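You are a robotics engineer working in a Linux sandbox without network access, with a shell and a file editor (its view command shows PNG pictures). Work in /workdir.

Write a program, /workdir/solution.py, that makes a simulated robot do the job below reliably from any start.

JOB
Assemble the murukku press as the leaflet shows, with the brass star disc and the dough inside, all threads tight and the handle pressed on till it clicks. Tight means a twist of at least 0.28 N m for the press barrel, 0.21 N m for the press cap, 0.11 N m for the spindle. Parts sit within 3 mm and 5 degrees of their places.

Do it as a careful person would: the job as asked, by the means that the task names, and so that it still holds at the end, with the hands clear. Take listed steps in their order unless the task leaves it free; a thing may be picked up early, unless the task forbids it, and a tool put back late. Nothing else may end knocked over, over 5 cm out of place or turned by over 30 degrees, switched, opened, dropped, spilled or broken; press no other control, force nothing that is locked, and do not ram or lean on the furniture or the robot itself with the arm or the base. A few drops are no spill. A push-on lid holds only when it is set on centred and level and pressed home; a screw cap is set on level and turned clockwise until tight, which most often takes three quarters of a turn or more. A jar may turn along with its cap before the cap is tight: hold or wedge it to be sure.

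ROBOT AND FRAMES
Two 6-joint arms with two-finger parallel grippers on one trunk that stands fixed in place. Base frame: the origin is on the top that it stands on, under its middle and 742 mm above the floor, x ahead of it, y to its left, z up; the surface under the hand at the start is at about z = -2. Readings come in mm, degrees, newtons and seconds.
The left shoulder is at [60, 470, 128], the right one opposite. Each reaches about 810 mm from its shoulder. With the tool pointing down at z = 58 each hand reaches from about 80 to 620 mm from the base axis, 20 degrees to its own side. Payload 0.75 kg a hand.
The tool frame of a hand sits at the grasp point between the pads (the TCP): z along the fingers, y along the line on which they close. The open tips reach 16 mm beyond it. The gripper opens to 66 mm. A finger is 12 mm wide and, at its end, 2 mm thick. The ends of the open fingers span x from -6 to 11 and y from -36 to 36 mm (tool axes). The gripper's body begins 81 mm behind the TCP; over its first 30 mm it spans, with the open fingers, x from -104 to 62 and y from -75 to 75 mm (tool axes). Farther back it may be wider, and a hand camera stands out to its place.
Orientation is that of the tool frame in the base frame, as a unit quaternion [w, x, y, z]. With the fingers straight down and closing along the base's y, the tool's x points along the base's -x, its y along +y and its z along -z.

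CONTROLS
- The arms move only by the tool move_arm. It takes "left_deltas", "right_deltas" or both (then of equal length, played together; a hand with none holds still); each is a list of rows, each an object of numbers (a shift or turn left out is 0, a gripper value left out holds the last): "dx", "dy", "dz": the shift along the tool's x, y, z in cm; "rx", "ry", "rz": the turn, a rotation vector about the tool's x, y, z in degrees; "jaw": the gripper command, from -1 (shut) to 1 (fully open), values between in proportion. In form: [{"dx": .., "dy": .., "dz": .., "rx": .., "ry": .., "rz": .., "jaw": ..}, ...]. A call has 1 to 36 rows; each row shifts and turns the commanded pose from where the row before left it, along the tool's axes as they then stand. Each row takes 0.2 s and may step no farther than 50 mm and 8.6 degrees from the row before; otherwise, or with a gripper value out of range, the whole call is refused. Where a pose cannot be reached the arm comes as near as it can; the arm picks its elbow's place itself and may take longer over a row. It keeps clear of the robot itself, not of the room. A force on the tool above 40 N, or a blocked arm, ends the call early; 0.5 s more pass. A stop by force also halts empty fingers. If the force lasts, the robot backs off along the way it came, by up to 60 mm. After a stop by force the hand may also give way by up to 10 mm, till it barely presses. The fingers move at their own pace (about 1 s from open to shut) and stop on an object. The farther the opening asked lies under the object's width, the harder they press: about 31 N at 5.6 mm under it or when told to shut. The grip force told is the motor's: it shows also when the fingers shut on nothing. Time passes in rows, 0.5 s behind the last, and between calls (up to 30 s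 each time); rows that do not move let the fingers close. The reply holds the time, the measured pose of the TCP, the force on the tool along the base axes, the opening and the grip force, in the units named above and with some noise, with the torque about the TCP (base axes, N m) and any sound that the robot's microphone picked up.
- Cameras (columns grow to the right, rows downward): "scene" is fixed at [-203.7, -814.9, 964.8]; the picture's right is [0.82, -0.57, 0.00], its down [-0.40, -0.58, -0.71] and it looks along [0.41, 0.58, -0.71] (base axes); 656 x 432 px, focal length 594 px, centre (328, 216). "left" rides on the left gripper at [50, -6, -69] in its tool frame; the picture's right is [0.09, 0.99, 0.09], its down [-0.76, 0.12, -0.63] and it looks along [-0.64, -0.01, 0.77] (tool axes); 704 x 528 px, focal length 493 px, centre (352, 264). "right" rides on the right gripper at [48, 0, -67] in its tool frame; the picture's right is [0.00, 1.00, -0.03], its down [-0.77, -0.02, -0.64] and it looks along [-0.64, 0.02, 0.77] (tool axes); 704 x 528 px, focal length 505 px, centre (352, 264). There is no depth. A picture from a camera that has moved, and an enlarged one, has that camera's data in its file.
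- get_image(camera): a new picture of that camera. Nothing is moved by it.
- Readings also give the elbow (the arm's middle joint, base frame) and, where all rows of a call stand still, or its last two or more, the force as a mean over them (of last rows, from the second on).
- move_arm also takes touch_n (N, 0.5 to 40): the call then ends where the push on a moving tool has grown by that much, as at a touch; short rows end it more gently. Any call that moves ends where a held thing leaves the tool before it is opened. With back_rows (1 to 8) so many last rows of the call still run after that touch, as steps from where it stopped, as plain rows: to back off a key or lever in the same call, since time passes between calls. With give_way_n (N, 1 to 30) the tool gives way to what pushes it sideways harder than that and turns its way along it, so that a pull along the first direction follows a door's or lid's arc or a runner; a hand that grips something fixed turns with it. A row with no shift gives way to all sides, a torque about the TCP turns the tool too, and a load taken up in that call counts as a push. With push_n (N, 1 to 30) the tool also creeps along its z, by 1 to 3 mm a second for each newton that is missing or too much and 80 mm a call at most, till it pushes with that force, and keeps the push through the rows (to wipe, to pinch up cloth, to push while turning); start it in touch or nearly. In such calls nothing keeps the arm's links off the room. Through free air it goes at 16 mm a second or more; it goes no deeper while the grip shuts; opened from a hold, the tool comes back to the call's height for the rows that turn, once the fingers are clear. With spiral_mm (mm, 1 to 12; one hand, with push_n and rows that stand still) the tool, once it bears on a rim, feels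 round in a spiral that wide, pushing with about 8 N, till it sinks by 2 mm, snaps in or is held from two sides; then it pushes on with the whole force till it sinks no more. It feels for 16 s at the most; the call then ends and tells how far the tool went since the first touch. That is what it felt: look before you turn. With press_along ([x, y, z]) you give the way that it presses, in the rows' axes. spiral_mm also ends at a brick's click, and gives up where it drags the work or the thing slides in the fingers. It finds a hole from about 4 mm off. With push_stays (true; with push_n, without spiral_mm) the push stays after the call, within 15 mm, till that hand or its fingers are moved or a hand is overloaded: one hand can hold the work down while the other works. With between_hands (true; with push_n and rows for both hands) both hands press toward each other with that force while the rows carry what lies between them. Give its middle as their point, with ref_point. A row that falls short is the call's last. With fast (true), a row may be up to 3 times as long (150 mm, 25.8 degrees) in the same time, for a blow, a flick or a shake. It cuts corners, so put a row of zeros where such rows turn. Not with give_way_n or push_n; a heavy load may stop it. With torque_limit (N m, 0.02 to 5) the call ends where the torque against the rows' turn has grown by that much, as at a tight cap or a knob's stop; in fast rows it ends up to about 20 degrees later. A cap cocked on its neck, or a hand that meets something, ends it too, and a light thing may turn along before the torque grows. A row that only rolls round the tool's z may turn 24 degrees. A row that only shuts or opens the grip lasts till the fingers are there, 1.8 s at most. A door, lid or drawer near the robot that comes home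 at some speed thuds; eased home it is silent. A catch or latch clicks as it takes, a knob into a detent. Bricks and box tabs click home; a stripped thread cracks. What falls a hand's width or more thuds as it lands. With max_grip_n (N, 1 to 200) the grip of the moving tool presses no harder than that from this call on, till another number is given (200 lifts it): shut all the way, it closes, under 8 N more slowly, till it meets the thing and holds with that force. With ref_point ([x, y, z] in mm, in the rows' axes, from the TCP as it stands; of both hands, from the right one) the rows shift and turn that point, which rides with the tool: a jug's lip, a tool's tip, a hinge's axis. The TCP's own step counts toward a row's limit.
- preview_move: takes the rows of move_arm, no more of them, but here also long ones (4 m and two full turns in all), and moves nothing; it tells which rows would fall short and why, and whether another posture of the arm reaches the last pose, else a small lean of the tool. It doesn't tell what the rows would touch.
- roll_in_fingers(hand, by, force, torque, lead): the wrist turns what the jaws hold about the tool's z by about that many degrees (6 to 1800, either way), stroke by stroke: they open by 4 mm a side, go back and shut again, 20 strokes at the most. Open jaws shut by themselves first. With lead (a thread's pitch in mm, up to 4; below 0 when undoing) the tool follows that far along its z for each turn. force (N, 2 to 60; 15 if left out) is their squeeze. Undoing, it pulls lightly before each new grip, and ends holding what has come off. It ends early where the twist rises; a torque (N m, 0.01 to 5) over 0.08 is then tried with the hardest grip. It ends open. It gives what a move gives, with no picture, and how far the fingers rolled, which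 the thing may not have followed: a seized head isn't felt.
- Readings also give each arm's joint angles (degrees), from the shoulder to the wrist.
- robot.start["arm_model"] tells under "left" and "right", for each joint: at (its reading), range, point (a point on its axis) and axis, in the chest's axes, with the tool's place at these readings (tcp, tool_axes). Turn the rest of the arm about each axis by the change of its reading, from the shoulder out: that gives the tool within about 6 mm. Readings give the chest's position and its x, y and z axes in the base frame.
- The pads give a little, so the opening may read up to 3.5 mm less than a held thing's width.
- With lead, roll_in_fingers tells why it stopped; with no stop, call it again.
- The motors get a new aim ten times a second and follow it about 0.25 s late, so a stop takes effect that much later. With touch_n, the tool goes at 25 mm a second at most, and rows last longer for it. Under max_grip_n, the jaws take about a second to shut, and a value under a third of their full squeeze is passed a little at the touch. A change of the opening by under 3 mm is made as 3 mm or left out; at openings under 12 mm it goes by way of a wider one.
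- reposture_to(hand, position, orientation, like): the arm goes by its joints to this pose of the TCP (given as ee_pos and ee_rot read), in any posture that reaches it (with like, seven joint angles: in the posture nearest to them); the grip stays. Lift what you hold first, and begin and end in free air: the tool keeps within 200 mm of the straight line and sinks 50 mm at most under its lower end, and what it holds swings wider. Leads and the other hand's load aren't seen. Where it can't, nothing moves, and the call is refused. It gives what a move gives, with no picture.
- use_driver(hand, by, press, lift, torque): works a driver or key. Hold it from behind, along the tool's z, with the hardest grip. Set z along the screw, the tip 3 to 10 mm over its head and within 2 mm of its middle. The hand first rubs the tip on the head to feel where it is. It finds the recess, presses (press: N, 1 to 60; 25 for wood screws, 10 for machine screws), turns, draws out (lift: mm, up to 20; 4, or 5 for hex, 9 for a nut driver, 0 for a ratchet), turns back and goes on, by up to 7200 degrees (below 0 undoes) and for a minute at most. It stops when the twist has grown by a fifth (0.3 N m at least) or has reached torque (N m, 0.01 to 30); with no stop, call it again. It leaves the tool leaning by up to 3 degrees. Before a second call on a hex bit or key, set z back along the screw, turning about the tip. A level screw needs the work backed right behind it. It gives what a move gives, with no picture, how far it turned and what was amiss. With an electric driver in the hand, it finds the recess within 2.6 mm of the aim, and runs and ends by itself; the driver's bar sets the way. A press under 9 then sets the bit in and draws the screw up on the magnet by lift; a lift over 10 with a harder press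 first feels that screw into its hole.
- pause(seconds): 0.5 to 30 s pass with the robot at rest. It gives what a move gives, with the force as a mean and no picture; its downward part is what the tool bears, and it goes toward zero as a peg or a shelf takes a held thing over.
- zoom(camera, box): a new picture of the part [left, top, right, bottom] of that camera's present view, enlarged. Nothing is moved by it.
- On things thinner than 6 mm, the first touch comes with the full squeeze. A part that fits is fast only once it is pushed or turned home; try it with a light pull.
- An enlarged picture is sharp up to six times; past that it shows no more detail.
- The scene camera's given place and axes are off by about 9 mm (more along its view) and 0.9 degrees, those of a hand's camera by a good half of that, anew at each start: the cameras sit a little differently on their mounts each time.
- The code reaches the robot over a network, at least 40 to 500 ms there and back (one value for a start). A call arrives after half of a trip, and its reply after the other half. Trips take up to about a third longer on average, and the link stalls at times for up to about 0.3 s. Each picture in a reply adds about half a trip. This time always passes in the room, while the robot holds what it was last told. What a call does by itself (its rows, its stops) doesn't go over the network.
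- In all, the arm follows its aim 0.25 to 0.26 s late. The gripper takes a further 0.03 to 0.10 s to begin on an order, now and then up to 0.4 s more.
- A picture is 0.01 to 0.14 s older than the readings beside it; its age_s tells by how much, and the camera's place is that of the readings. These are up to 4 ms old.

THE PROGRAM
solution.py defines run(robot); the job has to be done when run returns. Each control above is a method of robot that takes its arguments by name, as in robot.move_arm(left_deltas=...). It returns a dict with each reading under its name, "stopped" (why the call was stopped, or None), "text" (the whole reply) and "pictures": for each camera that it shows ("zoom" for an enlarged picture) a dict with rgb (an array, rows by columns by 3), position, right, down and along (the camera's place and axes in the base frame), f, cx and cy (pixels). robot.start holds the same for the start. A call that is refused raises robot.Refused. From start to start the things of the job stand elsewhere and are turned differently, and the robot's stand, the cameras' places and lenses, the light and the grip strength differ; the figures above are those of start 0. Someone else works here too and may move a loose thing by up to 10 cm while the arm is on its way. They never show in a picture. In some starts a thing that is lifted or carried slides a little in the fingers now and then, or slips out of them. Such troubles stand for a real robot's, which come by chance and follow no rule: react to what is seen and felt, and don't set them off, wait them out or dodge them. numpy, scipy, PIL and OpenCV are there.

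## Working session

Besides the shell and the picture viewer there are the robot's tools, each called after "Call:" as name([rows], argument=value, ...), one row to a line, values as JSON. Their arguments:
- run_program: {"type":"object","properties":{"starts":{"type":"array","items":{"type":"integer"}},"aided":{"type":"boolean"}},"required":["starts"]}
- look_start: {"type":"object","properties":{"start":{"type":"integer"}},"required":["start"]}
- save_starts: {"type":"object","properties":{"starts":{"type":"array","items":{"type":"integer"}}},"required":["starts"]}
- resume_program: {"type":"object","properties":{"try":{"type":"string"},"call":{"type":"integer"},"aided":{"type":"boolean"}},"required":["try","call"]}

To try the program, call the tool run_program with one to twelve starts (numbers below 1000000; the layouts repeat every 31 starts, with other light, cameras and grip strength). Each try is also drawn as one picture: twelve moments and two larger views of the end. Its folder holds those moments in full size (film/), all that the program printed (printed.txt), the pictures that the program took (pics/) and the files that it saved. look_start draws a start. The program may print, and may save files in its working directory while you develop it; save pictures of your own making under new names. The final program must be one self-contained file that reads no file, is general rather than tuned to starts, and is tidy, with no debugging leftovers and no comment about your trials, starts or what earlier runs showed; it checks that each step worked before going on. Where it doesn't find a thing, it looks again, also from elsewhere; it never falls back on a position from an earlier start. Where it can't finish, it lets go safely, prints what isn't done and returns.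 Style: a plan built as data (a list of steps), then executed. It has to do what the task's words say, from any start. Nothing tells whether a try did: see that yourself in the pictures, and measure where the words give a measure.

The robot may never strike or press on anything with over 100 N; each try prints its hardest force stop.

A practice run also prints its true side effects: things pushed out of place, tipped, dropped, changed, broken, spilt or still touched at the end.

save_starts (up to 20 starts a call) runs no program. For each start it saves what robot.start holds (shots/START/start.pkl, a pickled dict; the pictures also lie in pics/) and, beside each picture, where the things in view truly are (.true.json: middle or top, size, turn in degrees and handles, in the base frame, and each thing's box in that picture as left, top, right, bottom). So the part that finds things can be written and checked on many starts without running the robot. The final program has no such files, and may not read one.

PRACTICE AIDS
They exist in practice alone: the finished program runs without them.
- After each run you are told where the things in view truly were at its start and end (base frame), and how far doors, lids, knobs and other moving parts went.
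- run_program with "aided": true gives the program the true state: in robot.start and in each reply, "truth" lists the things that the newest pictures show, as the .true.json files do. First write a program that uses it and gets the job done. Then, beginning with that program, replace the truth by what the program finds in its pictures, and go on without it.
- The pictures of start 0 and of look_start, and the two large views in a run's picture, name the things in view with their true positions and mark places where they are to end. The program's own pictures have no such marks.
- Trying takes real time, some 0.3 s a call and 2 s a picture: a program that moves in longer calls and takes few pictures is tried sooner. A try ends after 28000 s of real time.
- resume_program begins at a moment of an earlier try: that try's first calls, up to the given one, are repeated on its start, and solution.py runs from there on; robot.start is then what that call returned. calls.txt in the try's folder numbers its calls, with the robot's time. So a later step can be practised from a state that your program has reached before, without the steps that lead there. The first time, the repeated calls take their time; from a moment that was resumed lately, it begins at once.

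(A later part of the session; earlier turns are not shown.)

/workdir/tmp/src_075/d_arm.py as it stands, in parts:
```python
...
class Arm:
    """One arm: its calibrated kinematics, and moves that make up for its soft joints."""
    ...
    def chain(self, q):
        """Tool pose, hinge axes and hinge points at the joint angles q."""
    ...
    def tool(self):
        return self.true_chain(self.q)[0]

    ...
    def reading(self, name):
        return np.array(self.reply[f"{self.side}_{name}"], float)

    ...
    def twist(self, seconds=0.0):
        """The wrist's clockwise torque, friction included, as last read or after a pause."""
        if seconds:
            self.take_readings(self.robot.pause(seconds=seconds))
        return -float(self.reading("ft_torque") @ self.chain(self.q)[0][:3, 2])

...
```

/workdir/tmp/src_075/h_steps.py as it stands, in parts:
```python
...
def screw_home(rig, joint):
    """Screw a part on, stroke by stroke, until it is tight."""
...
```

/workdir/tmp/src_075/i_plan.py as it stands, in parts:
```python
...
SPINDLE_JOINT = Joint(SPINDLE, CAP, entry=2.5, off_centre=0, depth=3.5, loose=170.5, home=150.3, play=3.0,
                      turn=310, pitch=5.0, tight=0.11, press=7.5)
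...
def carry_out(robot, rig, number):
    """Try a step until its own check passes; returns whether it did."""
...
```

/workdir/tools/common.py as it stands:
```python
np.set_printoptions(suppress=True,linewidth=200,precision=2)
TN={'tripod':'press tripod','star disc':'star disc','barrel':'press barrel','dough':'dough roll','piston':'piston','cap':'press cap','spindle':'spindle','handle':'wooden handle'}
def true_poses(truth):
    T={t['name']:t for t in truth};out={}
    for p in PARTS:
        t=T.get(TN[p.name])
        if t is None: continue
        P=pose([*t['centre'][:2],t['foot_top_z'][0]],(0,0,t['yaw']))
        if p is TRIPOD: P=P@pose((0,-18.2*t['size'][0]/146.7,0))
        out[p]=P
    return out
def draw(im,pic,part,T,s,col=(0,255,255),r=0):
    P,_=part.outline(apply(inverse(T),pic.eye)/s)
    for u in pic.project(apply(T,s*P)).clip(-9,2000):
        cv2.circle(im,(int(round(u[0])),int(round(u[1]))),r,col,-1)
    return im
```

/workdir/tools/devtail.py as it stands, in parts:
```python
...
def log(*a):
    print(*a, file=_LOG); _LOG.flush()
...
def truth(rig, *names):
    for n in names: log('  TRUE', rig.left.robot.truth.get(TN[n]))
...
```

```bash
cd /workdir && cat dev/tight.py | cut -c1-200; for r in 068_start112 068_start108 073_start130 073_start133 073_start132 074_start131; do echo "== $r"; awk '/===== 9/,/===== 11/' runs/$r/log.txt | grep "STROKE\|INSPECT\|TURNIN\|BETWEEN\|DIP\|DRIFT\|!!" | tail -16 | sed 's/ \.[0-9][0-9]//g; s/array//' | cut -c1-130; done
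```

```text
def script(rig):
    for k in range(8):
        y = rig.left.robot.truth['press cap']
        log('===== ROUND', k)
        carry_out(rig.left.robot, rig, 'screw', screw_home, SPINDLE_JOINT)
        z = rig.left.robot.truth['press cap']
        print('RESULT turned', wrapped(z['yaw'] - y['yaw']), 'moved', np.subtract(z['centre'], y['centre']))
== 068_start112
  DIP 8.5 [ 0.26 -0.69 -5.8 ]
  TURNIN 310 [ 0.26  0.34 -4.26]
  DRIFT [0.06 1.15] [0.92] offset [-0.04 -1.05 -4.46]
  INSPECT spindle proud -0.58 tilt 0.3 [152.3  -57.4  151.81] moved [0.13 0.1 ] vs truth (([-3.89,  0.77,  0.81]), 0) tripod yaw 1
  STROKE 0 -158..150 [151.91 -57.82 233.15] [ 0.13  0.3  -4.04] 21.5 m.02 m.01 m.05 m.04
  BETWEEN spindle [0.04 0.23 0.31] q 0.88 n 68 in tool [ 0.16  0.13 14.18]
  STROKE 0 -150..157 [152.51 -57.11 229.65] [-0.52  0.24 -4.62] 21.5
  BETWEEN spindle [-0.1  -0.37  0.44] q 0.84 n 68 in tool [-1.31 -0.36 14.44]
  STROKE 0 -157..150 [152.07 -57.53 225.49] [-0.02  0.22 -4.21] 21.5
  BETWEEN spindle [0.06 0.18 0.65] q 0.84 n 68 in tool [ 0.08  0.05 14.55]
  STROKE 0 -150..157 [152.32 -56.86 221.97] [-0.61  0.35 -4.28] 21.5
  BETWEEN spindle [-0.07 -0.64  1.04] q 0.91 n 68 in tool [-0.74  0.06 14.91]
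  STROKE 0 -158..149 [152.28 -56.84 217.91] [-0.4   0.15 -4.19] 21.5
  BETWEEN spindle [-0.07 -0.07 -1.66] q 0.85 n 67 in tool [ 1.43  1.16 16.56]
  STROKE 2 -151..-96 [152.86 -58.56 216.03] [-0.61  1.09 -3.24] 21.7
  INSPECT spindle proud -1.91 tilt 0.2 [153.6  -57.87 131.44] moved [ 1.49 -0.16] vs truth (([-4.43,  1.27,  0.44]), 0) tripod yaw
== 068_start108
  DRIFT [0.2 0.6] [0.91] offset [-1.89 -2.89  5.74]
  DRIFT [0.25 0.8 ] [0.94] offset [1.6  1.51 7.2 ]
  DIP 10.5 [-0.89 -1.71 -6.96]
  TURNIN 310 [-0.42  0.97 -4.39]
  DRIFT [-0.58  1.51] [0.93] offset [-0.35 -0.95 -4.73]
  INSPECT spindle proud -0.89 tilt 0.3 [168.02 -81.21 151.57] moved [-0.32 -0.11] vs truth (([-2.9 , -1.99,  0.57]), 0) tripod yaw
  STROKE 0 -151..157 [167.29 -81.41 232.27] [ 0.85 -0.18 -4.5 ] 21.6 m.06 m.04 m.04 m.03
  BETWEEN spindle [ 0.06  0.78 -0.02] q 0.82 n 66 in tool [ 1.48 -1.05 13.53]
  STROKE 0 -158..149 [168.11 -81.07 229.24] [-0.27  0.29 -4.2 ] 21.6
  BETWEEN spindle [0.07 0.22 0.28] q 0.83 n 66 in tool [ 0.53 -0.46 14.75]
  STROKE 0 -151..157 [167.67 -80.95 224.97] [ 0.32 -0.18 -4.58] 21.6 -.01
  BETWEEN spindle [0.33 0.24 0.52] q 0.89 n 66 in tool [ 0.84 -0.42 14.32]
  STROKE 0 -159..149 [167.83 -81.06 219.54] [ 0.04  0.09 -4.43] 21.6
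  BETWEEN spindle [ 0.24 -0.13  0.86] q 0.82 n 68 in tool [ 0.45 -0.33 12.99]
  STROKE 2 -151..155 [168.08 -80.98 216.02] [ 0.32 -0.7  -6.97] 21.6
  INSPECT spindle proud -1.28 tilt 0.2 [167.49 -81.85 132.19] moved [-0.71 -0.52] vs truth (([-3.37, -2.78,  0.19]), 0) tripod yaw
== 073_start130
  DRIFT [0.33 0.67] [0.89] offset [-1.95 -2.69 10.72]
  DRIFT [0.21 0.45] [0.92] offset [0.86 0.45 5.91]
  DIP 9.5 [ 1.92  1.48 -0.88]
  TURNIN 310 [ 0.04 -0.11 -5.02]
  DRIFT [0.31 0.39] [0.94] offset [-0.12  0.63  0.91]
  INSPECT spindle proud -1.40 tilt 0.3 [157.5  -82.93 165.21] moved [-0.04 -0.44] vs truth (([8.64, 2.31, 1.21]), 0) tripod yaw 13
  STROKE 0 -152..156 [157.57 -82.59 252.46] [ 0.22 -0.05 -4.68] 23.5 m.06 m.08 m.06 m.03
  BETWEEN spindle [ 0.15 -0.14 -0.42] q 0.83 n 66 in tool [ 0.52  0.26 14.25]
  STROKE 0 -160..148 [157.6  -82.73 249.65] [ 0.17  0.05 -4.81] 23.5
  BETWEEN spindle [ 0.14  0.14 -0.17] q 0.83 n 66 in tool [ 0.74  0.33 15.24]
  STROKE 0 -153..155 [157.5  -82.98 246.05] [ 0.32  0.18 -4.57] 23.5
  BETWEEN spindle [ 0.16  0.36 -0.11] q 0.83 n 66 in tool [ 0.83  0.25 16.2 ]
  STROKE 0 -161..147 [157.75 -82.87 240.38] [ 0.04  0.32 -4.51] 23.5 -.01
  BETWEEN spindle [-0.06 -0.02 -0.74] q 0.88 n 66 in tool [ 0.68 -0.11 15.38]
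  STROKE 3 -154..82 [157.67 -82.47 237.7 ] [-0.48 -0.12 -5.79] 23.8 m.15
  INSPECT spindle proud -1.06 tilt 0.2 [157.27 -84.2  144.8 ] moved [-0.24 -1.67] vs truth (([8.27, 1.96, 1.8 ]), 0) tripod yaw 13
== 073_start133
  DIP 4.4 [-0.11  0.31 -3.09]
  DRIFT [-0.21  0.32] [0.88] offset [ 0.44 -0.82  5.16]
  DIP 8.5 [-0.97  0.11 -5.74]
  TURNIN 310 [-0.29  0.45 -4.34]
  DRIFT [-0.56  1.44] [0.89] offset [-0.46 -1.19 -4.9 ]
  INSPECT spindle proud -0.22 tilt 0.4 [158.7  -85.81 155.93] moved [-0.56 -0.27] vs truth (([-1.96, -1.66,  1.93]), 0) tripod yaw
  STROKE 0 -160..147 [158.75 -85.63 238.79] [ 0.77 -0.92 -4.14] 21.8 m.03 m.05 m.01 m.00
  BETWEEN spindle [ 0.22 -0.11 -0.57] q 0.78 n 67 in tool [ 0.54  0.67 15.49]
  STROKE 0 -153..155 [158.94 -86.59 235.82] [ 0.37 -0.27 -4.12] 21.8 -.01
  BETWEEN spindle [ 0.12  0.16 -0.41] q 0.87 n 67 in tool [ 0.7  -0.36 16.74]
  STROKE 0 -160..147 [159.07 -86.55 232.69] [ 0.4  -0.   -4.53] 21.8
  BETWEEN spindle [0.12 0.48 0.14] q 0.81 n 67 in tool [ 1.06 -0.31 16.92]
  STROKE 0 -152..155 [158.78 -86.35 226.57] [ 0.63 -0.17 -4.33] 21.8 -.00 -.00
  BETWEEN spindle [0.36 0.18 0.39] q 0.82 n 67 in tool [ 0.52  0.32 15.12]
  STROKE 2 -160..-50 [159.18 -86.76 222.04] [ 0.12  0.57 -2.09] 21.8
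  INSPECT spindle proud 0.77 tilt 0.7 [158.57 -86.31 137.6 ] moved [-0.71  0.17] vs truth (([-2.81, -1.38,  1.6 ]), 0) tripod yaw 
== 073_start132
  DIP 6.5 [-0.88 -1.17 -6.7 ]
  DRIFT [0.23 0.33] [0.88] offset [-0.91 -0.55  6.63]
  DIP 10.0 [ 1.16 -0.7  -8.04]
  TURNIN 310 [ 0.95 -0.04 -4.04]
  DRIFT [0.66 1.1 ] [0.95] offset [-0.13 -0.83 -5.64]
  INSPECT spindle proud -1.81 tilt 0.1 [166.31 -74.78 156.3 ] moved [0.33 0.66] vs truth (([-2.72,  0.17,  1.3 ]), 0) tripod yaw 1
  STROKE 0 -164..144 [165.87 -75.68 237.97] [ 0.39  0.15 -4.76] 22.3 m.04 m.00 m.03 m.01
  BETWEEN spindle [-0.04  0.22  0.39] q 0.83 n 64 in tool [-1.66 -1.13 12.02]
  STROKE 0 -157..151 [165.55 -75.92 237.73] [ 0.64 -0.22 -4.58] 22.3
  BETWEEN spindle [0.26 0.27 0.31] q 0.81 n 62 in tool [-0.09 -0.22 16.46]
  STROKE 0 -165..171 [165.64 -76.34 232.57] [ 0.45 -0.19 -4.71] 22.3
  BETWEEN spindle [0.33 0.26 0.16] q 0.84 n 62 in tool [-0.17  0.12 15.95]
  STROKE 0 -159..148 [165.83 -76.14 227.92] [ 0.15  0.19 -4.8 ] 22.3
  BETWEEN spindle [ 0.26 -0.37  0.21] q 0.80 n 64 in tool [-0.19  0.32 14.76]
  STROKE 2 -152..-125 [165.93 -76.48 222.67] [-0.74  0.35 -1.11] 22.1 m.23
  INSPECT spindle proud 0.92 tilt 0.1 [166.01 -75.44 139.5 ] moved [0.43 0.85] vs truth (([-1.92,  0.54,  1.5 ]), 0) tripod yaw 13
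== 074_start131
  DRIFT [0.16 0.71] [0.79] offset [-0.16 -2.59  2.87]
  DRIFT [0.04 0.81] [0.77] offset [-0.17 -1.35  6.56]
  DIP 10.2 [-0.4  -0.83 -6.37]
  TURNIN 310 [ 0.89  1.9  -4.26]
  DRIFT [0.01 2.76] [0.88] offset [-0.31 -1.16 -3.96]
  INSPECT spindle proud 0.09 tilt 0.2 [152.58 -83.89 169.86] moved [0.23 0.14] vs truth (([ 2.58, -2.7 ,  0.86]), 0) tripod yaw 12
  STROKE 0 -158..149 [151.89 -84.   257.94] [ 0.63  0.02 -4.72] 23.5 m.06 m.04 m.04 m.04
  BETWEEN spindle [ 0.14  0.56 -0.07] q 0.81 n 68 in tool [ 0.53 -0.43 14.8 ]
  STROKE 0 -152..156 [151.94 -83.86 253.16] [ 0.59  0.08 -4.69] 23.8 -.01
  BETWEEN spindle [0.2  0.49 0.19] q 0.76 n 68 in tool [ 1.   -0.13 13.97]
  STROKE 0 -159..148 [152.06 -83.83 250.18] [ 0.33 -0.29 -4.37] 23.5
  BETWEEN spindle [ 0.36  0.03 -0.59] q 0.84 n 68 in tool [ 0.45  0.01 16.37]
  STROKE 0 -152..156 [152.49 -83.55 245.54] [-0.08  0.05 -4.96] 23.5
  BETWEEN spindle [ 0.13 -0.18 -0.67] q 0.78 n 68 in tool [-0.54 -0.43 15.62]
  STROKE 2 -160..6 [152.01 -83.76 240.53] [ 0.14 -0.31 -3.1 ] 23.8
  INSPECT spindle proud 1.11 tilt 0.2 [152.78 -84.04 150.2 ] moved [ 0.57 -0.08] vs truth (([ 2.66, -2.89,  0.2 ]), 0) tripod yaw 
```

```bash
cd /workdir && for r in 068_start108 073_start130 068_start112; do echo "== $r"; awk '/===== 10/,/===== 11/' runs/$r/log.txt | tail -$([ $r = 068_start112 ] && echo 36 || echo 24) | sed "s/{'right_deltas': //; s/\['head.*//" | cut -c1-130; done
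```

```text
== 068_start108
   #610 t1020 move_a 2, 'max_grip_n': 200.0} p[164.1, -73.1, 216.6] F[4.1, 18.0, 4.9] M[-0.37, 0.13, -0.02] o21.6 g33.4  
   #611 t1021 move_a 2} p[164.2, -73.1, 216.4] F[2.0, 8.6, 16.6] M[-0.41, 0.05, -0.04] o21.6 g33.2  
   #612 t1022 move_a 2} p[164.2, -73.0, 216.0] F[0.4, 0.8, 20.4] M[0.39, -0.02, 0.01] o21.6 g32.9  
   #613 t1023 move_a 2} p[164.0, -73.0, 215.4] F[0.5, 4.3, 12.3] M[0.45, 0.02, 0.06] o21.6 g33.4  
   #614 t1024 move_a 2} p[164.0, -73.0, 215.0] F[3.4, 12.8, 18.0] M[-0.26, 0.04, 0.02] o21.6 g33.4  
   #615 t1026 move_a 2} p[164.3, -73.0, 214.7] F[3.4, 12.8, 18.5] M[-0.26, 0.02, 0.05] o21.6 g33.1  
   #616 t1026 move_a 2} p[164.3, -73.1, 214.4] F[2.2, 10.1, 16.3] M[-0.19, -0.05, 0.04] o21.6 g32.9  
   #617 t1028 move_a 2} p[164.1, -73.4, 213.6] F[1.3, 1.6, 8.5] M[0.13, -0.09, 0.04] o21.6 g32.5  
   #618 t1029 move_a 2} p[164.0, -73.0, 212.7] F[-1.7, -0.9, 7.0] M[0.43, -0.23, 0.06] o21.6 g33.6  
   #619 t1030 move_a 2} p[163.9, -72.9, 212.0] F[0.8, 6.6, 7.7] M[0.0, 0.07, 0.03] o21.6 g33.3  
   #620 t1031 move_a 2} p[164.1, -72.7, 211.1] F[1.5, 4.6, 16.7] M[-0.13, -0.05, 0.07] o21.6 g33.1  
   #621 t1032 move_a 2} p[164.1, -73.2, 210.4] F[0.1, 4.5, 5.1] M[0.14, -0.07, 0.08] o21.6 g33.5  
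   #622 t1033 move_a 2} p[164.6, -73.8, 209.3] F[-0.9, -2.5, 0.2] M[0.37, -0.03, 0.3] o21.6 g32.8  
  STROKE 2 -151..155 [168.08 -80.98 216.02] [ 0.32 -0.7  -6.97] 21.6 .02 .07 .01 .04 .04 .05 .08 .03 .07 .09 .31
  MOVED piston [170.0, -79.0, 119.0] [170.0, -79.0, 122.0] 0
   #623 t1034 move_a 2} p[164.1, -74.2, 212.0] F[-0.5, -1.5, -0.6] M[0.4, 0.01, -0.09] o21.6 g32.8  
   #624 t1035 move_a 2, 'max_grip_n': 200.0} p[164.0, -74.5, 212.2] F[0.6, 5.8, 3.2] M[-0.19, 0.07, 0.01] o41.8 g0.1  
   #625 t1036 move_a 2} p[163.9, -74.9, 212.2] F[0.1, 0.3, -2.5] M[0.38, -0.07, 0.0] o41.8 g0.1  
   #626 t1044 move_a 31} p[162.5, -74.5, 265.4] F[-5.8, -17.3, -10.7] M[0.34, -0.16, -0.05] o41.8 g0.0  
   #627 get_image {'camera': 'right'} 
  seen cap:0.89/0.6 spindle:0.87/1.0 | cost 361.1 s 0.942 table -8.1 new [] slack [ 0.    0.   -0.09 -0.    0.    0.  ] 0.7s
  INSPECT spindle proud -1.28 tilt 0.2 [167.49 -81.85 132.19] moved [-0.71 -0.52] vs truth (array([-3.37, -2.78,  0.19]), 0) tripo
== checkpoint s10 627 real 1600 s
===== 11 set the handle on the spindle
== 073_start130
  settled 1 calls, miss [ 0.29  0.73  0.59  0.15 -0.2   0.51] sag [-0.04  1.08  0.34  0.16 -0.11  0.05]
   #765 t1452 move_a 2, 'max_grip_n': 200.0} p[158.1, -94.0, 237.5] F[2.9, 9.0, -0.2] M[0.38, -0.2, -0.04] o23.5 g33.0  
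   #766 t1453 move_a 2} p[158.0, -94.0, 237.6] F[0.9, 0.2, 12.0] M[0.58, -0.17, 0.01] o23.5 g32.6  
   #767 t1454 move_a 2} p[158.1, -94.1, 237.2] F[1.6, 4.9, 15.3] M[0.21, -0.04, 0.07] o23.5 g32.4  
   #768 t1455 move_a 2} p[158.1, -94.3, 236.6] F[1.3, 5.2, 18.8] M[-0.07, 0.05, 0.03] o23.5 g33.4  
   #769 t1456 move_a 2} p[158.1, -94.4, 236.2] F[-0.1, 1.0, 12.2] M[0.26, -0.11, 0.03] o23.5 g33.1  
   #770 t1457 move_a 2} p[158.2, -94.3, 236.0] F[-0.6, -0.7, 11.1] M[0.49, -0.04, 0.02] o23.5 g33.1  
   #771 t1458 move_a 2} p[158.1, -94.3, 235.6] F[-0.3, -1.2, 14.7] M[0.43, -0.18, 0.04] o23.5 g32.9  
   #772 t1459 move_a 2} p[158.0, -94.4, 235.1] F[0.5, 1.8, 10.8] M[0.22, 0.07, 0.04] o23.5 g32.3  
   #773 t1460 move_a 2} p[157.7, -94.2, 234.5] F[1.4, 4.7, 11.4] M[-0.08, 0.12, 0.04] o23.5 g32.9  
   #774 t1462 move_a 2} p[157.7, -94.1, 233.1] F[0.9, 0.6, 6.6] M[0.42, 0.01, 0.17] o23.8 g33.5  
   #775 t1462 move_a 1} p[157.7, -94.0, 232.9] F[-0.7, -1.7, 6.4] M[0.53, -0.2, 0.31] o23.8 g33.0  
   #776 t1464 pause {'seconds': 0.6} p[157.7, -94.0, 232.5] F[0.4, -1.5, 4.9] M[0.56, -0.24, 0.17] o23.8 g33.2  
   #777 t1465 move_a 1} p[157.5, -94.2, 232.0] F[2.5, 3.2, 14.7] M[-0.15, -0.01, 0.42] o23.8 g33.1  
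  STROKE 3 -154..82 [157.67 -82.47 237.7 ] [-0.48 -0.12 -5.79] 23.8 .07 .03 .02 .02 .03 .04 .05 .17 .30 m.15 .42
   #778 t1466 move_a 2} p[157.4, -94.1, 233.5] F[-0.7, -1.9, 2.7] M[0.12, -0.07, -0.04] o24.0 g33.1  
   #779 t1467 move_a 2, 'max_grip_n': 200.0} p[157.8, -94.8, 233.3] F[1.2, 4.8, 1.9] M[-0.12, 0.0, 0.02] o44.8 g0.1  
   #780 t1468 move_a 2} p[157.8, -94.8, 233.3] F[0.3, 0.4, -1.7] M[0.23, -0.1, 0.07] o44.8 g0.2  
   #781 t1474 move_a 20} p[158.0, -94.7, 287.7] F[-4.7, -16.0, -12.6] M[0.37, -0.23, -0.04] o44.8 g0.0  
   #782 get_image {'camera': 'right'} 
  seen cap:0.87/0.6 spindle:0.92/1.0 | cost 292.9 s 1.028 table -8.7 new [] slack [ 0.    0.   -0.03 -0.    0.    0.  ] 0.9s
  INSPECT spindle proud -1.06 tilt 0.2 [157.27 -84.2  144.8 ] moved [-0.24 -1.67] vs truth (array([8.27, 1.96, 1.8 ]), 0) tripod y
== checkpoint s10 782 real 1947 s
===== 11 set the handle on the spindle
== 068_start112
  settled 1 calls, miss [-0.    1.08 -0.02 -0.23 -0.2   0.14] sag [ 0.16  0.27  0.19 -0.31 -0.02  0.29]
   #651 t1087 move_a 2, 'max_grip_n': 200.0} p[156.9, -49.3, 215.2] F[3.3, 21.0, 5.7] M[-0.36, -0.05, -0.09] o21.5 g33.1  
   #652 t1088 move_a 2} p[157.2, -49.4, 215.3] F[1.8, 9.3, 18.2] M[-0.17, 0.18, 0.03] o21.5 g33.0  
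   #653 t1090 move_a 2} p[157.3, -49.5, 215.0] F[2.2, 3.9, 13.1] M[0.21, 0.23, 0.08] o21.5 g33.1  
   #654 t1090 move_a 2} p[157.5, -49.7, 214.8] F[0.8, 1.2, 11.7] M[0.41, 0.09, 0.09] o21.5 g32.8  
   #655 t1092 move_a 2} p[157.5, -49.9, 214.4] F[2.2, -0.4, 12.7] M[0.45, 0.14, 0.11] o21.5 g33.2  
   #656 t1093 move_a 2} p[157.2, -50.4, 213.9] F[0.8, 2.8, 12.1] M[0.34, 0.1, 0.04] o21.5 g32.7  
   #657 t1094 move_a 2} p[157.0, -50.5, 213.5] F[-0.5, -6.8, 6.5] M[0.38, 0.15, 0.1] o21.5 g33.2  
   #658 t1095 move_a 2} p[156.9, -50.0, 213.2] F[-0.9, -4.7, 6.8] M[0.41, 0.13, 0.07] o21.5 g33.3  
   #659 t1096 move_a 2} p[156.7, -49.9, 212.7] F[0.3, -1.0, 8.7] M[0.15, 0.16, 0.07] o21.5 g32.8  
   #660 t1097 move_a 2} p[156.3, -49.9, 212.4] F[-0.1, -2.3, 6.0] M[0.03, 0.32, 0.07] o21.5 g33.0  
   #661 t1098 move_a 2} p[156.3, -49.7, 212.0] F[0.3, -4.0, 7.6] M[0.02, 0.2, 0.04] o21.5 g32.5  
   #662 t1099 move_a 2} p[156.6, -49.4, 211.6] F[0.0, -2.7, 4.5] M[0.27, 0.11, 0.06] o21.5 g32.6  
   #663 t1100 move_a 2} p[156.8, -49.2, 211.1] F[-0.9, -6.4, 11.9] M[0.33, 0.1, 0.07] o21.5 g32.9  
  STROKE 0 -158..149 [152.28 -56.84 217.91] [-0.4   0.15 -4.19] 21.5 .06 .06 .07 .01 .07 .04 .06 .07 .04 .04 .05
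   #664 t1101 move_a 2} p[156.7, -49.0, 212.4] F[0.8, 4.8, -0.2] M[-0.04, -0.17, -0.02] o21.5 g33.4  
   #665 t1102 move_a 2, 'max_grip_n': 200.0} p[156.7, -49.8, 212.7] F[0.1, -4.9, -4.7] M[0.35, 0.03, 0.05] o42.6 g0.1  
   #666 t1103 move_a 2} p[156.2, -50.8, 212.6] F[-1.1, -9.0, -8.0] M[0.4, 0.04, 0.02] o42.6 g0.1  
   #667 get_image {'camera': 'right'} 
  BETWEEN spindle [-0.07 -0.07 -1.66] q 0.85 n 67 in tool [ 1.43  1.16 16.56]
   #668 t1107 move_a 15} p[157.0, -50.2, 212.8] F[-0.9, -5.1, -5.8] M[0.22, -0.04, 0.01] o42.6 g0.1  
  settled 0 calls, miss [ 0.55 -0.71 -0.95 -0.66 -0.19 -0.19] sag [ 0.16  0.27  0.19 -0.31 -0.02  0.29]
   #669 t1108 move_a 2, 'max_grip_n': 200.0} p[156.9, -50.4, 215.0] F[-0.6, -1.5, -0.8] M[0.03, -0.17, 0.05] o21.5 g32.8  
   #670 t1109 move_a 2} p[157.8, -51.0, 213.5] F[2.3, 8.8, 21.9] M[-0.4, 0.34, -0.03] o21.5 g32.8  
   #671 t1110 move_a 2} p[157.4, -50.8, 212.0] F[0.0, -2.3, 10.4] M[0.14, 0.02, 0.04] o21.7 g33.1  
   #672 t1111 move_a 2} p[157.2, -49.9, 210.2] F[0.3, 0.7, 5.8] M[0.09, 0.12, 0.3] o21.7 g32.4  
  STROKE 2 -151..-96 [152.86 -58.56 216.03] [-0.61  1.09 -3.24] 21.7 .03 .29
   #673 t1112 move_a 2} p[157.2, -50.1, 211.3] F[-0.6, 3.4, 2.1] M[-0.32, 0.08, -0.03] o21.7 g32.8  
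   #674 t1114 move_a 2, 'max_grip_n': 200.0} p[157.2, -51.0, 212.5] F[-2.2, -6.2, -5.2] M[0.36, 0.05, -0.01] o42.6 g0.1  
   #675 t1114 move_a 2} p[157.2, -51.2, 212.5] F[0.2, 5.9, 1.4] M[-0.33, 0.02, -0.1] o42.6 g0.1  
   #676 t1120 move_a 22} p[156.2, -51.3, 264.2] F[-2.5, -16.1, -9.9] M[0.3, -0.16, 0.03] o42.6 g0.1  
   #677 get_image {'camera': 'right'} 
  seen cap:0.89/0.6 spindle:0.92/1.0 | cost 402.7 s 0.943 table -8.4 new [] slack [-0.   -0.   -0.03  0.   -0.   -0.  ] 0.7s
  INSPECT spindle proud -1.91 tilt 0.2 [153.6  -57.87 131.44] moved [ 1.49 -0.16] vs truth (array([-4.43,  1.27,  0.44]), 0) tripo
== checkpoint s10 677 real 1667 s
===== 11 set the handle on the spindle
```

```bash
cd /workdir && cat tools/build.py | cut -c1-200; ls tools src; ls runs/068_start108/ck* runs/073_start130/ck*_s9* runs/068_start112/ck*_s9*
```

```text
import sys,glob
# build.py final | build.py dev [ck=GLOB] [stop=N] [script=FILE]
src=''.join(open(f).read() for f in sorted(glob.glob('/workdir/src/[a-j]_*.py')))
if sys.argv[1]=='final': out=src.rstrip()+'\n'
else:
    o=dict(a.split('=') for a in sys.argv[2:])
    import os,re
    ck={}
    for g in (o['ck'].split(',') if 'ck' in o else []):
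        f=glob.glob('/workdir/runs/'+g)[0]; n=int(re.search(r'ck_(\d+)',f)[1])
        ck[[float(l.split()[1]) for l in open(os.path.dirname(f)+'/calls.txt') if l.split()[0]==str(n)][0]]=f
    out=src+f'\nRESUME={ck!r}\nSTOP={o.get("stop",99)}\n'+open('/workdir/tools/devtail.py').read()+(open(o['script']).read() if 'script' in o else '')
    print(ck)
compile(out,'solution.py','exec');open('/workdir/solution.py','w').write(out)
src:
a_head.py
b_shapes.py
c_vision.py
d_arm.py
e_world.py
f_site.py
g_rig.py
h_steps.py
i_plan.py
kin0.py
vis0.py

tools:
ba0.py
ba1.py
build.py
ck.py
common.py
cover.py
cover2.py
depths.py
devtail.py
discpic.py
doughoff.py
ed.py
errm.py
fing.py
geo.py
insp.py
land.py
landings.py
layouts.py
leantest.py
lib.py
loads.py
montage.py
offline.py
openings.py
ov.py
ovs.sh
phantom.py
pic.py
plot.py
raw.py
sab.py
shapefit.py
show.sh
slips.py
stiff.py
truths.py
runs/068_start108/ck_0058_s0.pkl
runs/068_start108/ck_0075_s1.pkl
runs/068_start108/ck_0122_s2.pkl
runs/068_start108/ck_0153_s3.pkl
runs/068_start108/ck_0267_s4.pkl
runs/068_start108/ck_0311_s5.pkl
runs/068_start108/ck_0336_s6.pkl
runs/068_start108/ck_0396_s7.pkl
runs/068_start108/ck_0481_s8.pkl
runs/068_start108/ck_0520_s9.pkl
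runs/068_start108/ck_0627_s10.pkl
runs/068_start108/ck_0669_s11.pkl
runs/068_start108/ck_0684_s12.pkl
runs/068_start108/ck_0685_s13.pkl
runs/068_start112/ck_0563_s9.pkl
runs/073_start130/ck_0674_s9.pkl
```

```bash
cd /workdir && cat tools/devtail.py | cut -c1-260 | head -120
```

```text
# ---- development harness
import pickle as _pk, os as _os, sys as _sys, json as _js, time as _tm, traceback as _tb, io as _io
np.set_printoptions(suppress=True, linewidth=200, precision=2)
_LOG = open('log.txt', 'w')
def log(*a):
    print(*a, file=_LOG); _LOG.flush()
exec(open('/workdir/tools/common.py').read())
class Proxy:
    def __init__(s, robot, n=0):
        s.r, s.n, s.start, s.Refused, s.truth, s.t0 = robot, n, robot.start, robot.Refused, {}, _tm.time()
        s.note(robot.start)
    def note(s, o):
        for t in o.get('truth') or []:
            b = s.truth.get(t['name']); held = [TN[a.load.part.name] for a in (RIG[0].arms if RIG else []) if a.load]
            if b and 'centre' in t and t['name'] not in held and np.abs(np.subtract(t['centre'], b['centre'])).max() > 2.5: log('  MOVED', t['name'], b['centre'], t['centre'], t.get('tilt'))
            s.truth[t['name']] = t
    def __getattr__(s, name):
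        def call(**kw):
            s.n += 1
            o = getattr(s.r, name)(**kw); s.note(o)
            h = kw.get('hand') or ('left' if 'left_deltas' in kw else 'right')
            opts = {k: (len(v) if k.endswith('deltas') else v) for k, v in kw.items() if k not in ('position', 'orientation', 'like')}
            if h + '_ee_pos' in o:
                std = ('time', 'left_', 'right_', 'chest', 'left joints allow', 'right joints allow')
                extra = [l for l in o['text'].split('\n') if l and not l.startswith(std)]
                log(f"   #{s.n} t{o['time']:.0f} {name[:6]} {opts} p{o[h+'_ee_pos']} F{o[h+'_contact_force']} M{o[h+'_ft_torque']} o{o[h+'_opening']} g{o[h+'_grip_force']}", 'STOP:' + str(o['stopped']) if o['stopped'] else '', extra or '')
            else: log(f"   #{s.n} {name} {opts}", o.get('text', '')[:200] if name == 'preview_move' else '')
            return o
        return call
_IMS = {}
def _im(f, near):
    f = f if _os.path.exists(f) and f.startswith('/workdir/runs') else _os.path.join(_os.path.dirname(near), _os.path.basename(f))
    o = cv2.imread(f, -1); _IMS[id(o)] = (f, o); return o
class _P(_pk.Pickler):
    def persistent_id(s, o):
        if isinstance(o, Proxy): return ('robot',)
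        if isinstance(o, np.ndarray) and o.dtype == np.uint8 and o.size > 100000:
            if id(o) not in _IMS:
                _IMS[id(o)] = (_os.path.abspath(f'im_{len(_IMS)}.png'), o); cv2.imwrite(_IMS[id(o)][0], o)
            return ('image', _IMS[id(o)][0])
        if isinstance(o, Part) and o in PARTS: return ('part', o.name)
        if isinstance(o, type) and globals().get(o.__name__) is o and o.__module__ == Arm.__module__: return ('class', o.__name__)
def save(rig, name):
    for p in rig.world.placements:
        for x in p.sightings: x.picture.shed()
    n = rig.left.robot.n
    _P(open(f'ck_{n:04d}_{name}.pkl', 'wb')).dump((n, rig)); log('== checkpoint', name, n, 'real %.0f s' % (_tm.time() - rig.left.robot.t0))
def load(f, proxy):
    class U(_pk.Unpickler):
        def persistent_load(s, i): return proxy if i[0] == 'robot' else _im(i[1], f) if i[0] == 'image' else globals()[i[1]] if i[0] == 'class' else next(p for p in PARTS if p.name == i[1])
    n, rig = U(open(f, 'rb')).load()
    if proxy: proxy.n = n
    return rig
_observe = World.observe
def _obs(self, picture, *a, **k):
    n = list(self.placements); t = _tm.process_time(); S = _observe(self, picture, *a, **k)
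    log('  seen', ' '.join(f'{p.name}:{v.quality:.2f}/{v.in_view:.1f}' for p, v in S.items()), '| cost %.1f s %.3f table %.1f' % (self.cost, self.scale, self.table), 'new', [p.part.name for p in self.placements if p not in n], 'slack', picture.slack, '%.1fs' %
    if getattr(picture, 'n', 0) and getattr(RIG[0], 'done', 0):
        if a and a[0] and a[0][0] not in S:
            log('  MISSED', a[0][0].name, picture.n); _MISS.append(1)
            if len(_MISS) < 5: RIG[0].missed = (picture, a[0][0]); save(RIG[0], 'miss'); del RIG[0].missed
        L = picture.arm.load
        overlay(picture, [(p, self.current[p].pose) for p in self.current if p in S or p in (a[0] if a else ())] + ([(L.part, picture.arm.tool @ L.pose)] if L else []), self.scale, 'obs')
    return S
World.observe = _obs
_look = Arm.look
def _lk(self):
    p = _look(self); p.n = self.robot.n; return p
Arm.look = _lk
_settle = Arm.settle
def _st(self, target, point=FINGERTIP, *a, **k):
    n = self.robot.n; r = _settle(self, target, point, *a, **k)
    log('  settled', self.robot.n - n, 'calls, miss', difference(self.tool @ pose(point), target @ pose(point)), 'sag', self.sag); return r
Arm.settle = _st
def report(rig):
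    TP = true_poses(list(rig.left.robot.truth.values()))
    for a in rig.arms: log(a.side, a.errors)
    for p in rig.world.current.values(): log(' ', p.part.name, len(p.sightings), p.at, 'tilt %.1f' % tilt_of(p.pose), difference(p.pose, TP[p.part])[:3] if p.part in TP else '')
def truth(rig, *names):
    for n in names: log('  TRUE', rig.left.robot.truth.get(TN[n]))
def run(robot):
    proxy = Proxy(robot)
    try:
        t0 = robot.start.get('time', 0) or robot.start.get('t', 0)
        if RESUME and 'time' not in robot.start: t0 = robot.pause(seconds=0.5)['time'] - 0.8; _X.append(1)
        rig = load(RESUME[min(RESUME, key=lambda t: abs(t - t0))], proxy) if RESUME and t0 > 1 else Rig(proxy); RIG.append(rig); proxy.n += len(_X)
        if 'script' in globals(): return script(rig)
        for number, step in list(enumerate(PLAN))[getattr(rig, 'done', 0):STOP]:
            log('=====', number, step[0])
            ok = carry_out(proxy, rig, number); rig.done = number + 1
            if not ok:
                print('Not done:', step[0]); log('GIVE UP'); give_up(proxy, rig); return
            if number == 0: report(rig)
            if proxy.truth or number == 0: save(rig, f's{number}')
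        print('ok', proxy.n, 'calls; real %.0f s' % (_tm.time() - proxy.t0))
    except Exception:
        log(_tb.format_exc()); _print(_tb.format_exc()[-300:])
RIG, _MISS, _X = [], [], []
_print = print
def print(*a, **k):
    if 'file' not in k: log('!!', *a)
    _print(*(str(x)[:130] if 'file' not in k else x for x in a), **k)
_ml = Arm.measure_load
_fp = fit_outline
_FITS = []
def fit_outline(*a, **k):
    f = _fp(*a, **k); _FITS.append(round(f.quality, 2) if f else 0); return f
def _m(self, p):
    _FITS.clear(); b = self.load.pose; r = _ml(self, p); L = self.load
    log('  LOAD', L.part.name, 'foot', L.foot, 'lean', L.pose[:2, 2] / RAD, 'moved', L.foot - b[:3, 3], 'q', _FITS[0], max(_FITS), len(_FITS), 'vs truth', _vs(L.part, self.tool @ L.pose)); return r
Arm.measure_load = _m
def _vs(part, T):
    TP = true_poses(list(RIG[0].left.robot.truth.values()))
    return (apply(T, part.height / 2 * UP) - apply(TP[part], part.height / 2 * UP), RIG[0].left.robot.truth[TN[part.name]]['tilt']) if part in TP else ''
_ins = Rig.inspect
def _i(self, part, h, axis, *a):
    r = _ins(self, part, h, axis, *a); P = self.world.current[part]
    log('  INSPECT', part.name, 'proud %.2f tilt %.1f' % (r, tilt_of(P.pose)), P.at, 'moved', (P.at - axis)[:2], 'vs truth', _vs(part, P.pose), 'tripod yaw', self.left.robot.truth.get('press tripod', {}).get('yaw')); return r
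Rig.inspect = _i
_dip = Arm.dip
```

```bash
cd /workdir && cat > dev/deep.py <<'E'

_roll0 = Arm.roll
def _tl(arm, tag):
    T = arm.robot.truth
    log('  TR', tag, 'roll %.0f z %.1f tw %.2f' % (arm.rolled, arm.tool[2, 3], -float(arm.reading("ft_torque") @ arm.chain(arm.q)[0][:3, 2])), ' | '.join('%s %s y%s t%s' % (n[:3], T[TN[n]]['centre'], T[TN[n]]['yaw'], T[TN[n]]['tilt']) for n in ('spindle', 'cap', 'piston', 'dough', 'barrel', 'star disc') if TN[n] in T).replace('.0', ''))
def _rl(self, angle, pace):
    self.robot.truth.clear()
    r = _roll0(self, angle, pace)
    if angle < -100:
        for c in ('scene', 'right'): self.robot.get_image(camera=c)
    _tl(self, 'a'); return r
Arm.roll = _rl
def script(rig):
    arm = rig.right
    arm.robot.get_image(camera='scene')
    carry_out(arm.robot, rig, 10)
    log('===== AGAIN harder')
    with suppress(Failure): screw_home(rig, replace(SPINDLE_JOINT, tight=0.35))
    arm.robot.get_image(camera='scene'); _tl(arm, 'end')
E
ls runs/073_start133/ck*_s9*; python tools/build.py dev ck='068_start108/ck_*_s9*,073_start133/ck_*_s9*,073_start130/ck_*_s9*' script=dev/deep.py
```

```text
runs/073_start133/ck_0565_s9.pkl
{910.5: '/workdir/runs/068_start108/ck_0520_s9.pkl', 1155.3: '/workdir/runs/073_start133/ck_0565_s9.pkl', 1333.0: '/workdir/runs/073_start130/ck_0674_s9.pkl'}
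```

Call:
resume_program(try="068_start108", call=520, aided=true)

```text
start 108: the program ran to its end; ended at 1100 s after 161 calls; force stops 0; side effects: none; picture: runs/077_start108/film.png
truly, at the start (base frame, mm): press tripod middle [353.0, -91.0, 28.0], turned 41.0 degrees; star disc middle [271.0, 166.0, 5.0], turned -69.0 degrees; dough roll middle [356.0, 295.0, 23.0], turned 139.0 degrees; press barrel middle [381.0, 208.0, 36.0], turned -159.0 degrees; press cap middle [382.0, -337.0, 8.0], turned 164.0 degrees; spindle middle [370.0, -404.0, 42.0], turned -76.0 degrees; wooden handle middle [294.0, -395.0, 4.0], turned -84.0 degrees; disc tray middle [326.0, 227.0, -3.0], turned -79.0 degrees; murukku press leaflet middle [587.0, -66.0, 124.0], turned -89.0 degrees; noodle disc middle [251.0, 267.0, 5.0], turned -79.0 degrees; spindle tray middle [326.0, -363.0, 8.0], turned -102.0 degrees
truly, at the end (base frame, mm): press tripod middle [177.0, -63.0, 28.0], turned -22.0 degrees; dough roll middle [172.0, -79.0, 84.0], turned 93.0 degrees; press barrel middle [171.0, -79.0, 97.0], turned 46.0 degrees; press cap middle [171.0, -79.0, 143.0], turned -80.0 degrees; spindle middle [171.0, -79.0, 180.0], turned -29.0 degrees; wooden handle middle [294.0, -395.0, 4.0], turned -84.0 degrees; noodle disc middle [252.0, 269.0, 5.0], turned -80.0 degrees; disc tray middle [327.0, 228.0, -3.0], turned -80.0 degrees; spindle tray middle [326.0, -363.0, 8.0], turned -102.0 degrees
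```

```bash
cd /workdir && grep "  TR\|STROKE\|=====\|INSPECT\|heard" runs/077_start108/log.txt | tail -52 | sed 's/\[1[0-9][0-9], -[0-9]*, /[/g' | cut -c1-170
```

```text
  TR a roll -124 z 225.7 tw 0.05 spi [188] y-86 t0 | cap [143] y-79 t0 | dou [84] y93 t0 | bar [97] y47 t0
  TR a roll -96 z 225.2 tw 0.02 spi [188] y-114 t0 | cap [143] y-79 t0 | dou [84] y93 t0 | bar [97] y47 t0
  TR a roll -68 z 224.8 tw 0.02 spi [188] y-142 t0 | cap [143] y-79 t0 | dou [84] y93 t0 | bar [97] y47 t0
  TR a roll -40 z 224.5 tw 0.01 spi [187] y-170 t0 | cap [143] y-79 t0 | dou [84] y93 t0 | bar [97] y47 t0
  TR a roll -12 z 224.2 tw 0.05 spi [187] y162 t0 | cap [143] y-79 t0 | dou [84] y93 t0 | bar [97] y47 t0
  TR a roll 16 z 223.9 tw 0.05 spi [187] y135 t0 | cap [143] y-79 t0 | dou [84] y93 t0 | bar [97] y47 t0
  TR a roll 44 z 223.5 tw 0.03 spi [186] y107 t0 | cap [143] y-79 t0 | dou [84] y93 t0 | bar [97] y47 t0
  TR a roll 72 z 222.9 tw 0.05 spi [186] y78 t0 | cap [143] y-79 t0 | dou [84] y93 t0 | bar [97] y47 t0
  TR a roll 100 z 222.5 tw 0.03 spi [185] y50 t0 | cap [143] y-79 t0 | dou [84] y93 t0 | bar [97] y47 t0
  TR a roll 128 z 222.2 tw 0.01 spi [185] y23 t0 | cap [143] y-79 t0 | dou [84] y93 t0 | bar [97] y47 t0
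  TR a roll 156 z 221.8 tw 0.03 spi [185] y-6 t0 | cap [143] y-79 t0 | dou [84] y93 t0 | bar [97] y47 t0
  STROKE 0 -151..156 [167.97 -80.9  225.98] [-0.01 -0.09 -4.18] 21.6 .05 .02 .02 .01 .05 .05 .03 .05 .03 .01 .03
  TR a roll -159 z 222.1 tw -0.01 spi [185] y-6 t0 | cap [143] y-79 t0 | dou [84] y93 t0 | bar [97] y47 t0
  TR a roll -132 z 221.6 tw 0.01 spi [184] y-33 t0 | cap [143] y-79 t0 | dou [84] y93 t0 | bar [97] y47 t0
  TR a roll -104 z 220.7 tw 0.02 spi [184] y-61 t0 | cap [143] y-79 t0 | dou [84] y93 t0 | bar [97] y47 t0
  TR a roll -76 z 220.3 tw 0.02 spi [184] y-89 t0 | cap [143] y-79 t0 | dou [84] y93 t0 | bar [97] y47 t0
  TR a roll -47 z 220.3 tw 0.08 spi [183] y-118 t0 | cap [143] y-79 t0 | dou [84] y93 t0 | bar [97] y47 t0
  TR a roll -20 z 219.9 tw 0.05 spi [183] y-146 t0 | cap [143] y-79 t0 | dou [84] y93 t0 | bar [97] y47 t0
  TR a roll 8 z 219.3 tw 0.08 spi [183] y-174 t0 | cap [143] y-79 t0 | dou [84] y93 t0 | bar [97] y47 t0
  TR a roll 37 z 218.8 tw 0.07 spi [182] y158 t0 | cap [143] y-79 t0 | dou [84] y93 t0 | bar [97] y47 t0
  TR a roll 64 z 218.3 tw 0.04 spi [182] y130 t0 | cap [143] y-79 t0 | dou [84] y93 t0 | bar [97] y47 t0
  TR a roll 93 z 217.8 tw 0.04 spi [181] y102 t0 | cap [143] y-79 t0 | dou [84] y93 t0 | bar [97] y47 t0
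  TR a roll 120 z 217.4 tw 0.04 spi [181] y74 t0 | cap [143] y-79 t0 | dou [84] y93 t0 | bar [97] y47 t0
  TR a roll 148 z 217.0 tw 0.04 spi [181] y45 t0 | cap [143] y-79 t0 | dou [84] y93 t0 | bar [97] y47 t0
  STROKE 0 -159..148 [168.56 -80.48 221.97] [-0.79  0.33 -4.97] 21.4 .01 .02 .02 .08 .05 .08 .07 .04 .04 .04 .04
  TR a roll -151 z 216.9 tw 0.00 spi [181] y45 t0 | cap [143] y-79 t0 | dou [84] y93 t0 | bar [97] y47 t0
  TR a roll -124 z 216.6 tw 0.09 spi [180] y18 t0 | cap [143] y-79 t0 | dou [84] y93 t0 | bar [97] y47 t0
  TR a roll -96 z 216.1 tw 0.06 spi [180] y-10 t0 | cap [143] y-79 t0 | dou [84] y93 t0 | bar [97] y47 t0
  TR a roll -69 z 215.3 tw 0.31 spi [180] y-28 t0 | cap [143] y-79 t0 | dou [84] y93 t0 | bar [97] y47 t0
  STROKE 2 -152..-69 [168.49 -80.71 216.81] [-0.07 -0.73 -1.49] 21.6 .09 .06 .31
  INSPECT spindle proud 0.82 tilt 0.3 [167.2  -81.39 134.26] moved [-1.27 -0.35] vs truth (array([-3.54, -2.27,  1.26]), 0) tripod yaw -22.0
===== AGAIN harder
  TR a roll -167 z 217.1 tw -0.06 spi [180] y-27 t0 | cap [143] y-79 t0 | dou [84] y93 t0 | bar [97] y47 t0
  TR a roll -164 z 218.2 tw 0.04 spi [180] y-27 t0 | cap [143] y-79 t0 | dou [84] y93 t0 | bar [97] y47 t0
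  TR a roll -138 z 216.6 tw 0.28 spi [180] y-28 t0 | cap [143] y-79 t0 | dou [84] y93 t0 | bar [97] y47 t0
  TR a roll -130 z 216.2 tw 0.21 spi [180] y-28 t0 | cap [143] y-79 t0 | dou [84] y93 t0 | bar [97] y47 t0
  TR a roll -103 z 214.9 tw 0.33 spi [180] y-28 t0 | cap [143] y-79 t0 | dou [84] y93 t0 | bar [97] y47 t0
  TR a roll -95 z 214.5 tw 0.24 spi [180] y-28 t0 | cap [143] y-79 t0 | dou [84] y93 t0 | bar [97] y47 t0
  TR a roll -68 z 213.8 tw 0.33 spi [180] y-28 t0 | cap [143] y-79 t0 | dou [84] y93 t0 | bar [97] y47 t0
  STROKE 0 -164..-68 [167.76 -81.49 218.47] [-1.8   0.38 -4.63] 21.6 m.03 m-.02 m.03 m.01 .28 .21 .33 .24 .33
  TR a roll -157 z 214.4 tw -0.01 spi [180] y-28 t0 | cap [143] y-79 t0 | dou [84] y93 t0 | bar [97] y47 t0
  TR a roll -131 z 215.1 tw 0.19 spi [180] y-29 t0 | cap [143] y-80 t0 | dou [84] y93 t0 | bar [97] y47 t0
  TR a roll -103 z 214.1 tw 0.30 spi [180] y-29 t0 | cap [143] y-80 t0 | dou [84] y93 t0 | bar [97] y46 t0
  TR a roll -95 z 213.9 tw 0.30 spi [180] y-29 t0 | cap [143] y-80 t0 | dou [84] y93 t0 | bar [97] y46 t0
  STROKE 0 -157..-95 [167.73 -81.29 216.85] [-3.02  0.79 -2.99] 21.6 .19 .30 .30
  TR a roll -155 z 213.8 tw 0.03 spi [180] y-29 t0 | cap [143] y-80 t0 | dou [84] y93 t0 | bar [97] y46 t0
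  TR a roll -129 z 215.1 tw 0.18 spi [180] y-29 t0 | cap [143] y-80 t0 | dou [84] y93 t0 | bar [97] y46 t0
  TR a roll -102 z 213.6 tw 0.34 spi [180] y-29 t0 | cap [143] y-80 t0 | dou [84] y93 t0 | bar [97] y46 t0
  STROKE 0 -156..-102 [168.02 -81.43 217.12] [-2.52  0.15 -3.57] 21.6 .18 .34
  TR a roll -161 z 213.7 tw -0.02 spi [180] y-29 t0 | cap [143] y-80 t0 | dou [84] y93 t0 | bar [97] y46 t0
  INSPECT spindle proud 0.95 tilt 0.1 [167.69 -81.59 134.42] moved [ 0.07 -0.35] vs truth (array([-3.24, -2.48,  1.41]), 0) tripod yaw -22.0
  TR end roll -3 z 266.9 tw 0.02 spi [180] y-29 t0 | cap [143] y-80 t0 | dou [84] y93 t0 | bar [97] y46 t0
```

```bash
cd /workdir && python - <<'E'
s=open('dev/deep.py').read()
i=s.index('def script')
open('dev/deep2.py','w').write(s[:i]+'''def script(rig):
    arm = rig.right
    for k in range(10):
        arm.robot.truth.clear()
        if k % 3 == 0: arm.robot.get_image(camera='scene'); arm.robot.get_image(camera='right')
        arm.twist(0.5 + 0.013 * k); _tl(arm, 'rest')
    log('===== AGAIN')
    with suppress(Failure): screw_home(rig, SPINDLE_JOINT)
    for k in range(5):
        arm.twist(0.5 + 0.013 * k); _tl(arm, 'rest')
    log('===== AGAIN harder')
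    with suppress(Failure): screw_home(rig, replace(SPINDLE_JOINT, tight=0.35))
    arm.robot.get_image(camera='scene')
    for k in range(5):
        arm.twist(0.5 + 0.013 * k); _tl(arm, 'rest')
''')
E
python tools/build.py dev ck='068_start108/ck_*_s10*' script=dev/deep2.py
```

```text
{1044.2: '/workdir/runs/068_start108/ck_0627_s10.pkl'}
```

Call:
resume_program(try="068_start108", call=627, aided=true)

```text
start 108: the program ran to its end; ended at 1167 s after 100 calls; force stops 0; side effects: none; picture: runs/078_start108/film.png
truly, at the start (base frame, mm): press tripod middle [353.0, -91.0, 28.0], turned 41.0 degrees; star disc middle [271.0, 166.0, 5.0], turned -69.0 degrees; dough roll middle [356.0, 295.0, 23.0], turned 139.0 degrees; press barrel middle [381.0, 208.0, 36.0], turned -159.0 degrees; press cap middle [382.0, -337.0, 8.0], turned 164.0 degrees; spindle middle [370.0, -404.0, 42.0], turned -76.0 degrees; wooden handle middle [294.0, -395.0, 4.0], turned -84.0 degrees; disc tray middle [326.0, 227.0, -3.0], turned -79.0 degrees; murukku press leaflet middle [587.0, -66.0, 124.0], turned -89.0 degrees; noodle disc middle [251.0, 267.0, 5.0], turned -79.0 degrees; spindle tray middle [326.0, -363.0, 8.0], turned -102.0 degrees
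truly, at the end (base frame, mm): press tripod middle [178.0, -70.0, 28.0], turned -38.0 degrees; press barrel middle [168.0, -84.0, 97.0], turned 29.0 degrees; press cap middle [168.0, -84.0, 144.0], turned -99.0 degrees; spindle middle [168.0, -84.0, 178.0], turned 106.0 degrees; wooden handle middle [294.0, -395.0, 4.0], turned -84.0 degrees; noodle disc middle [252.0, 269.0, 5.0], turned -80.0 degrees; disc tray middle [327.0, 228.0, -3.0], turned -80.0 degrees; spindle tray middle [326.0, -363.0, 8.0], turned -102.0 degrees
```

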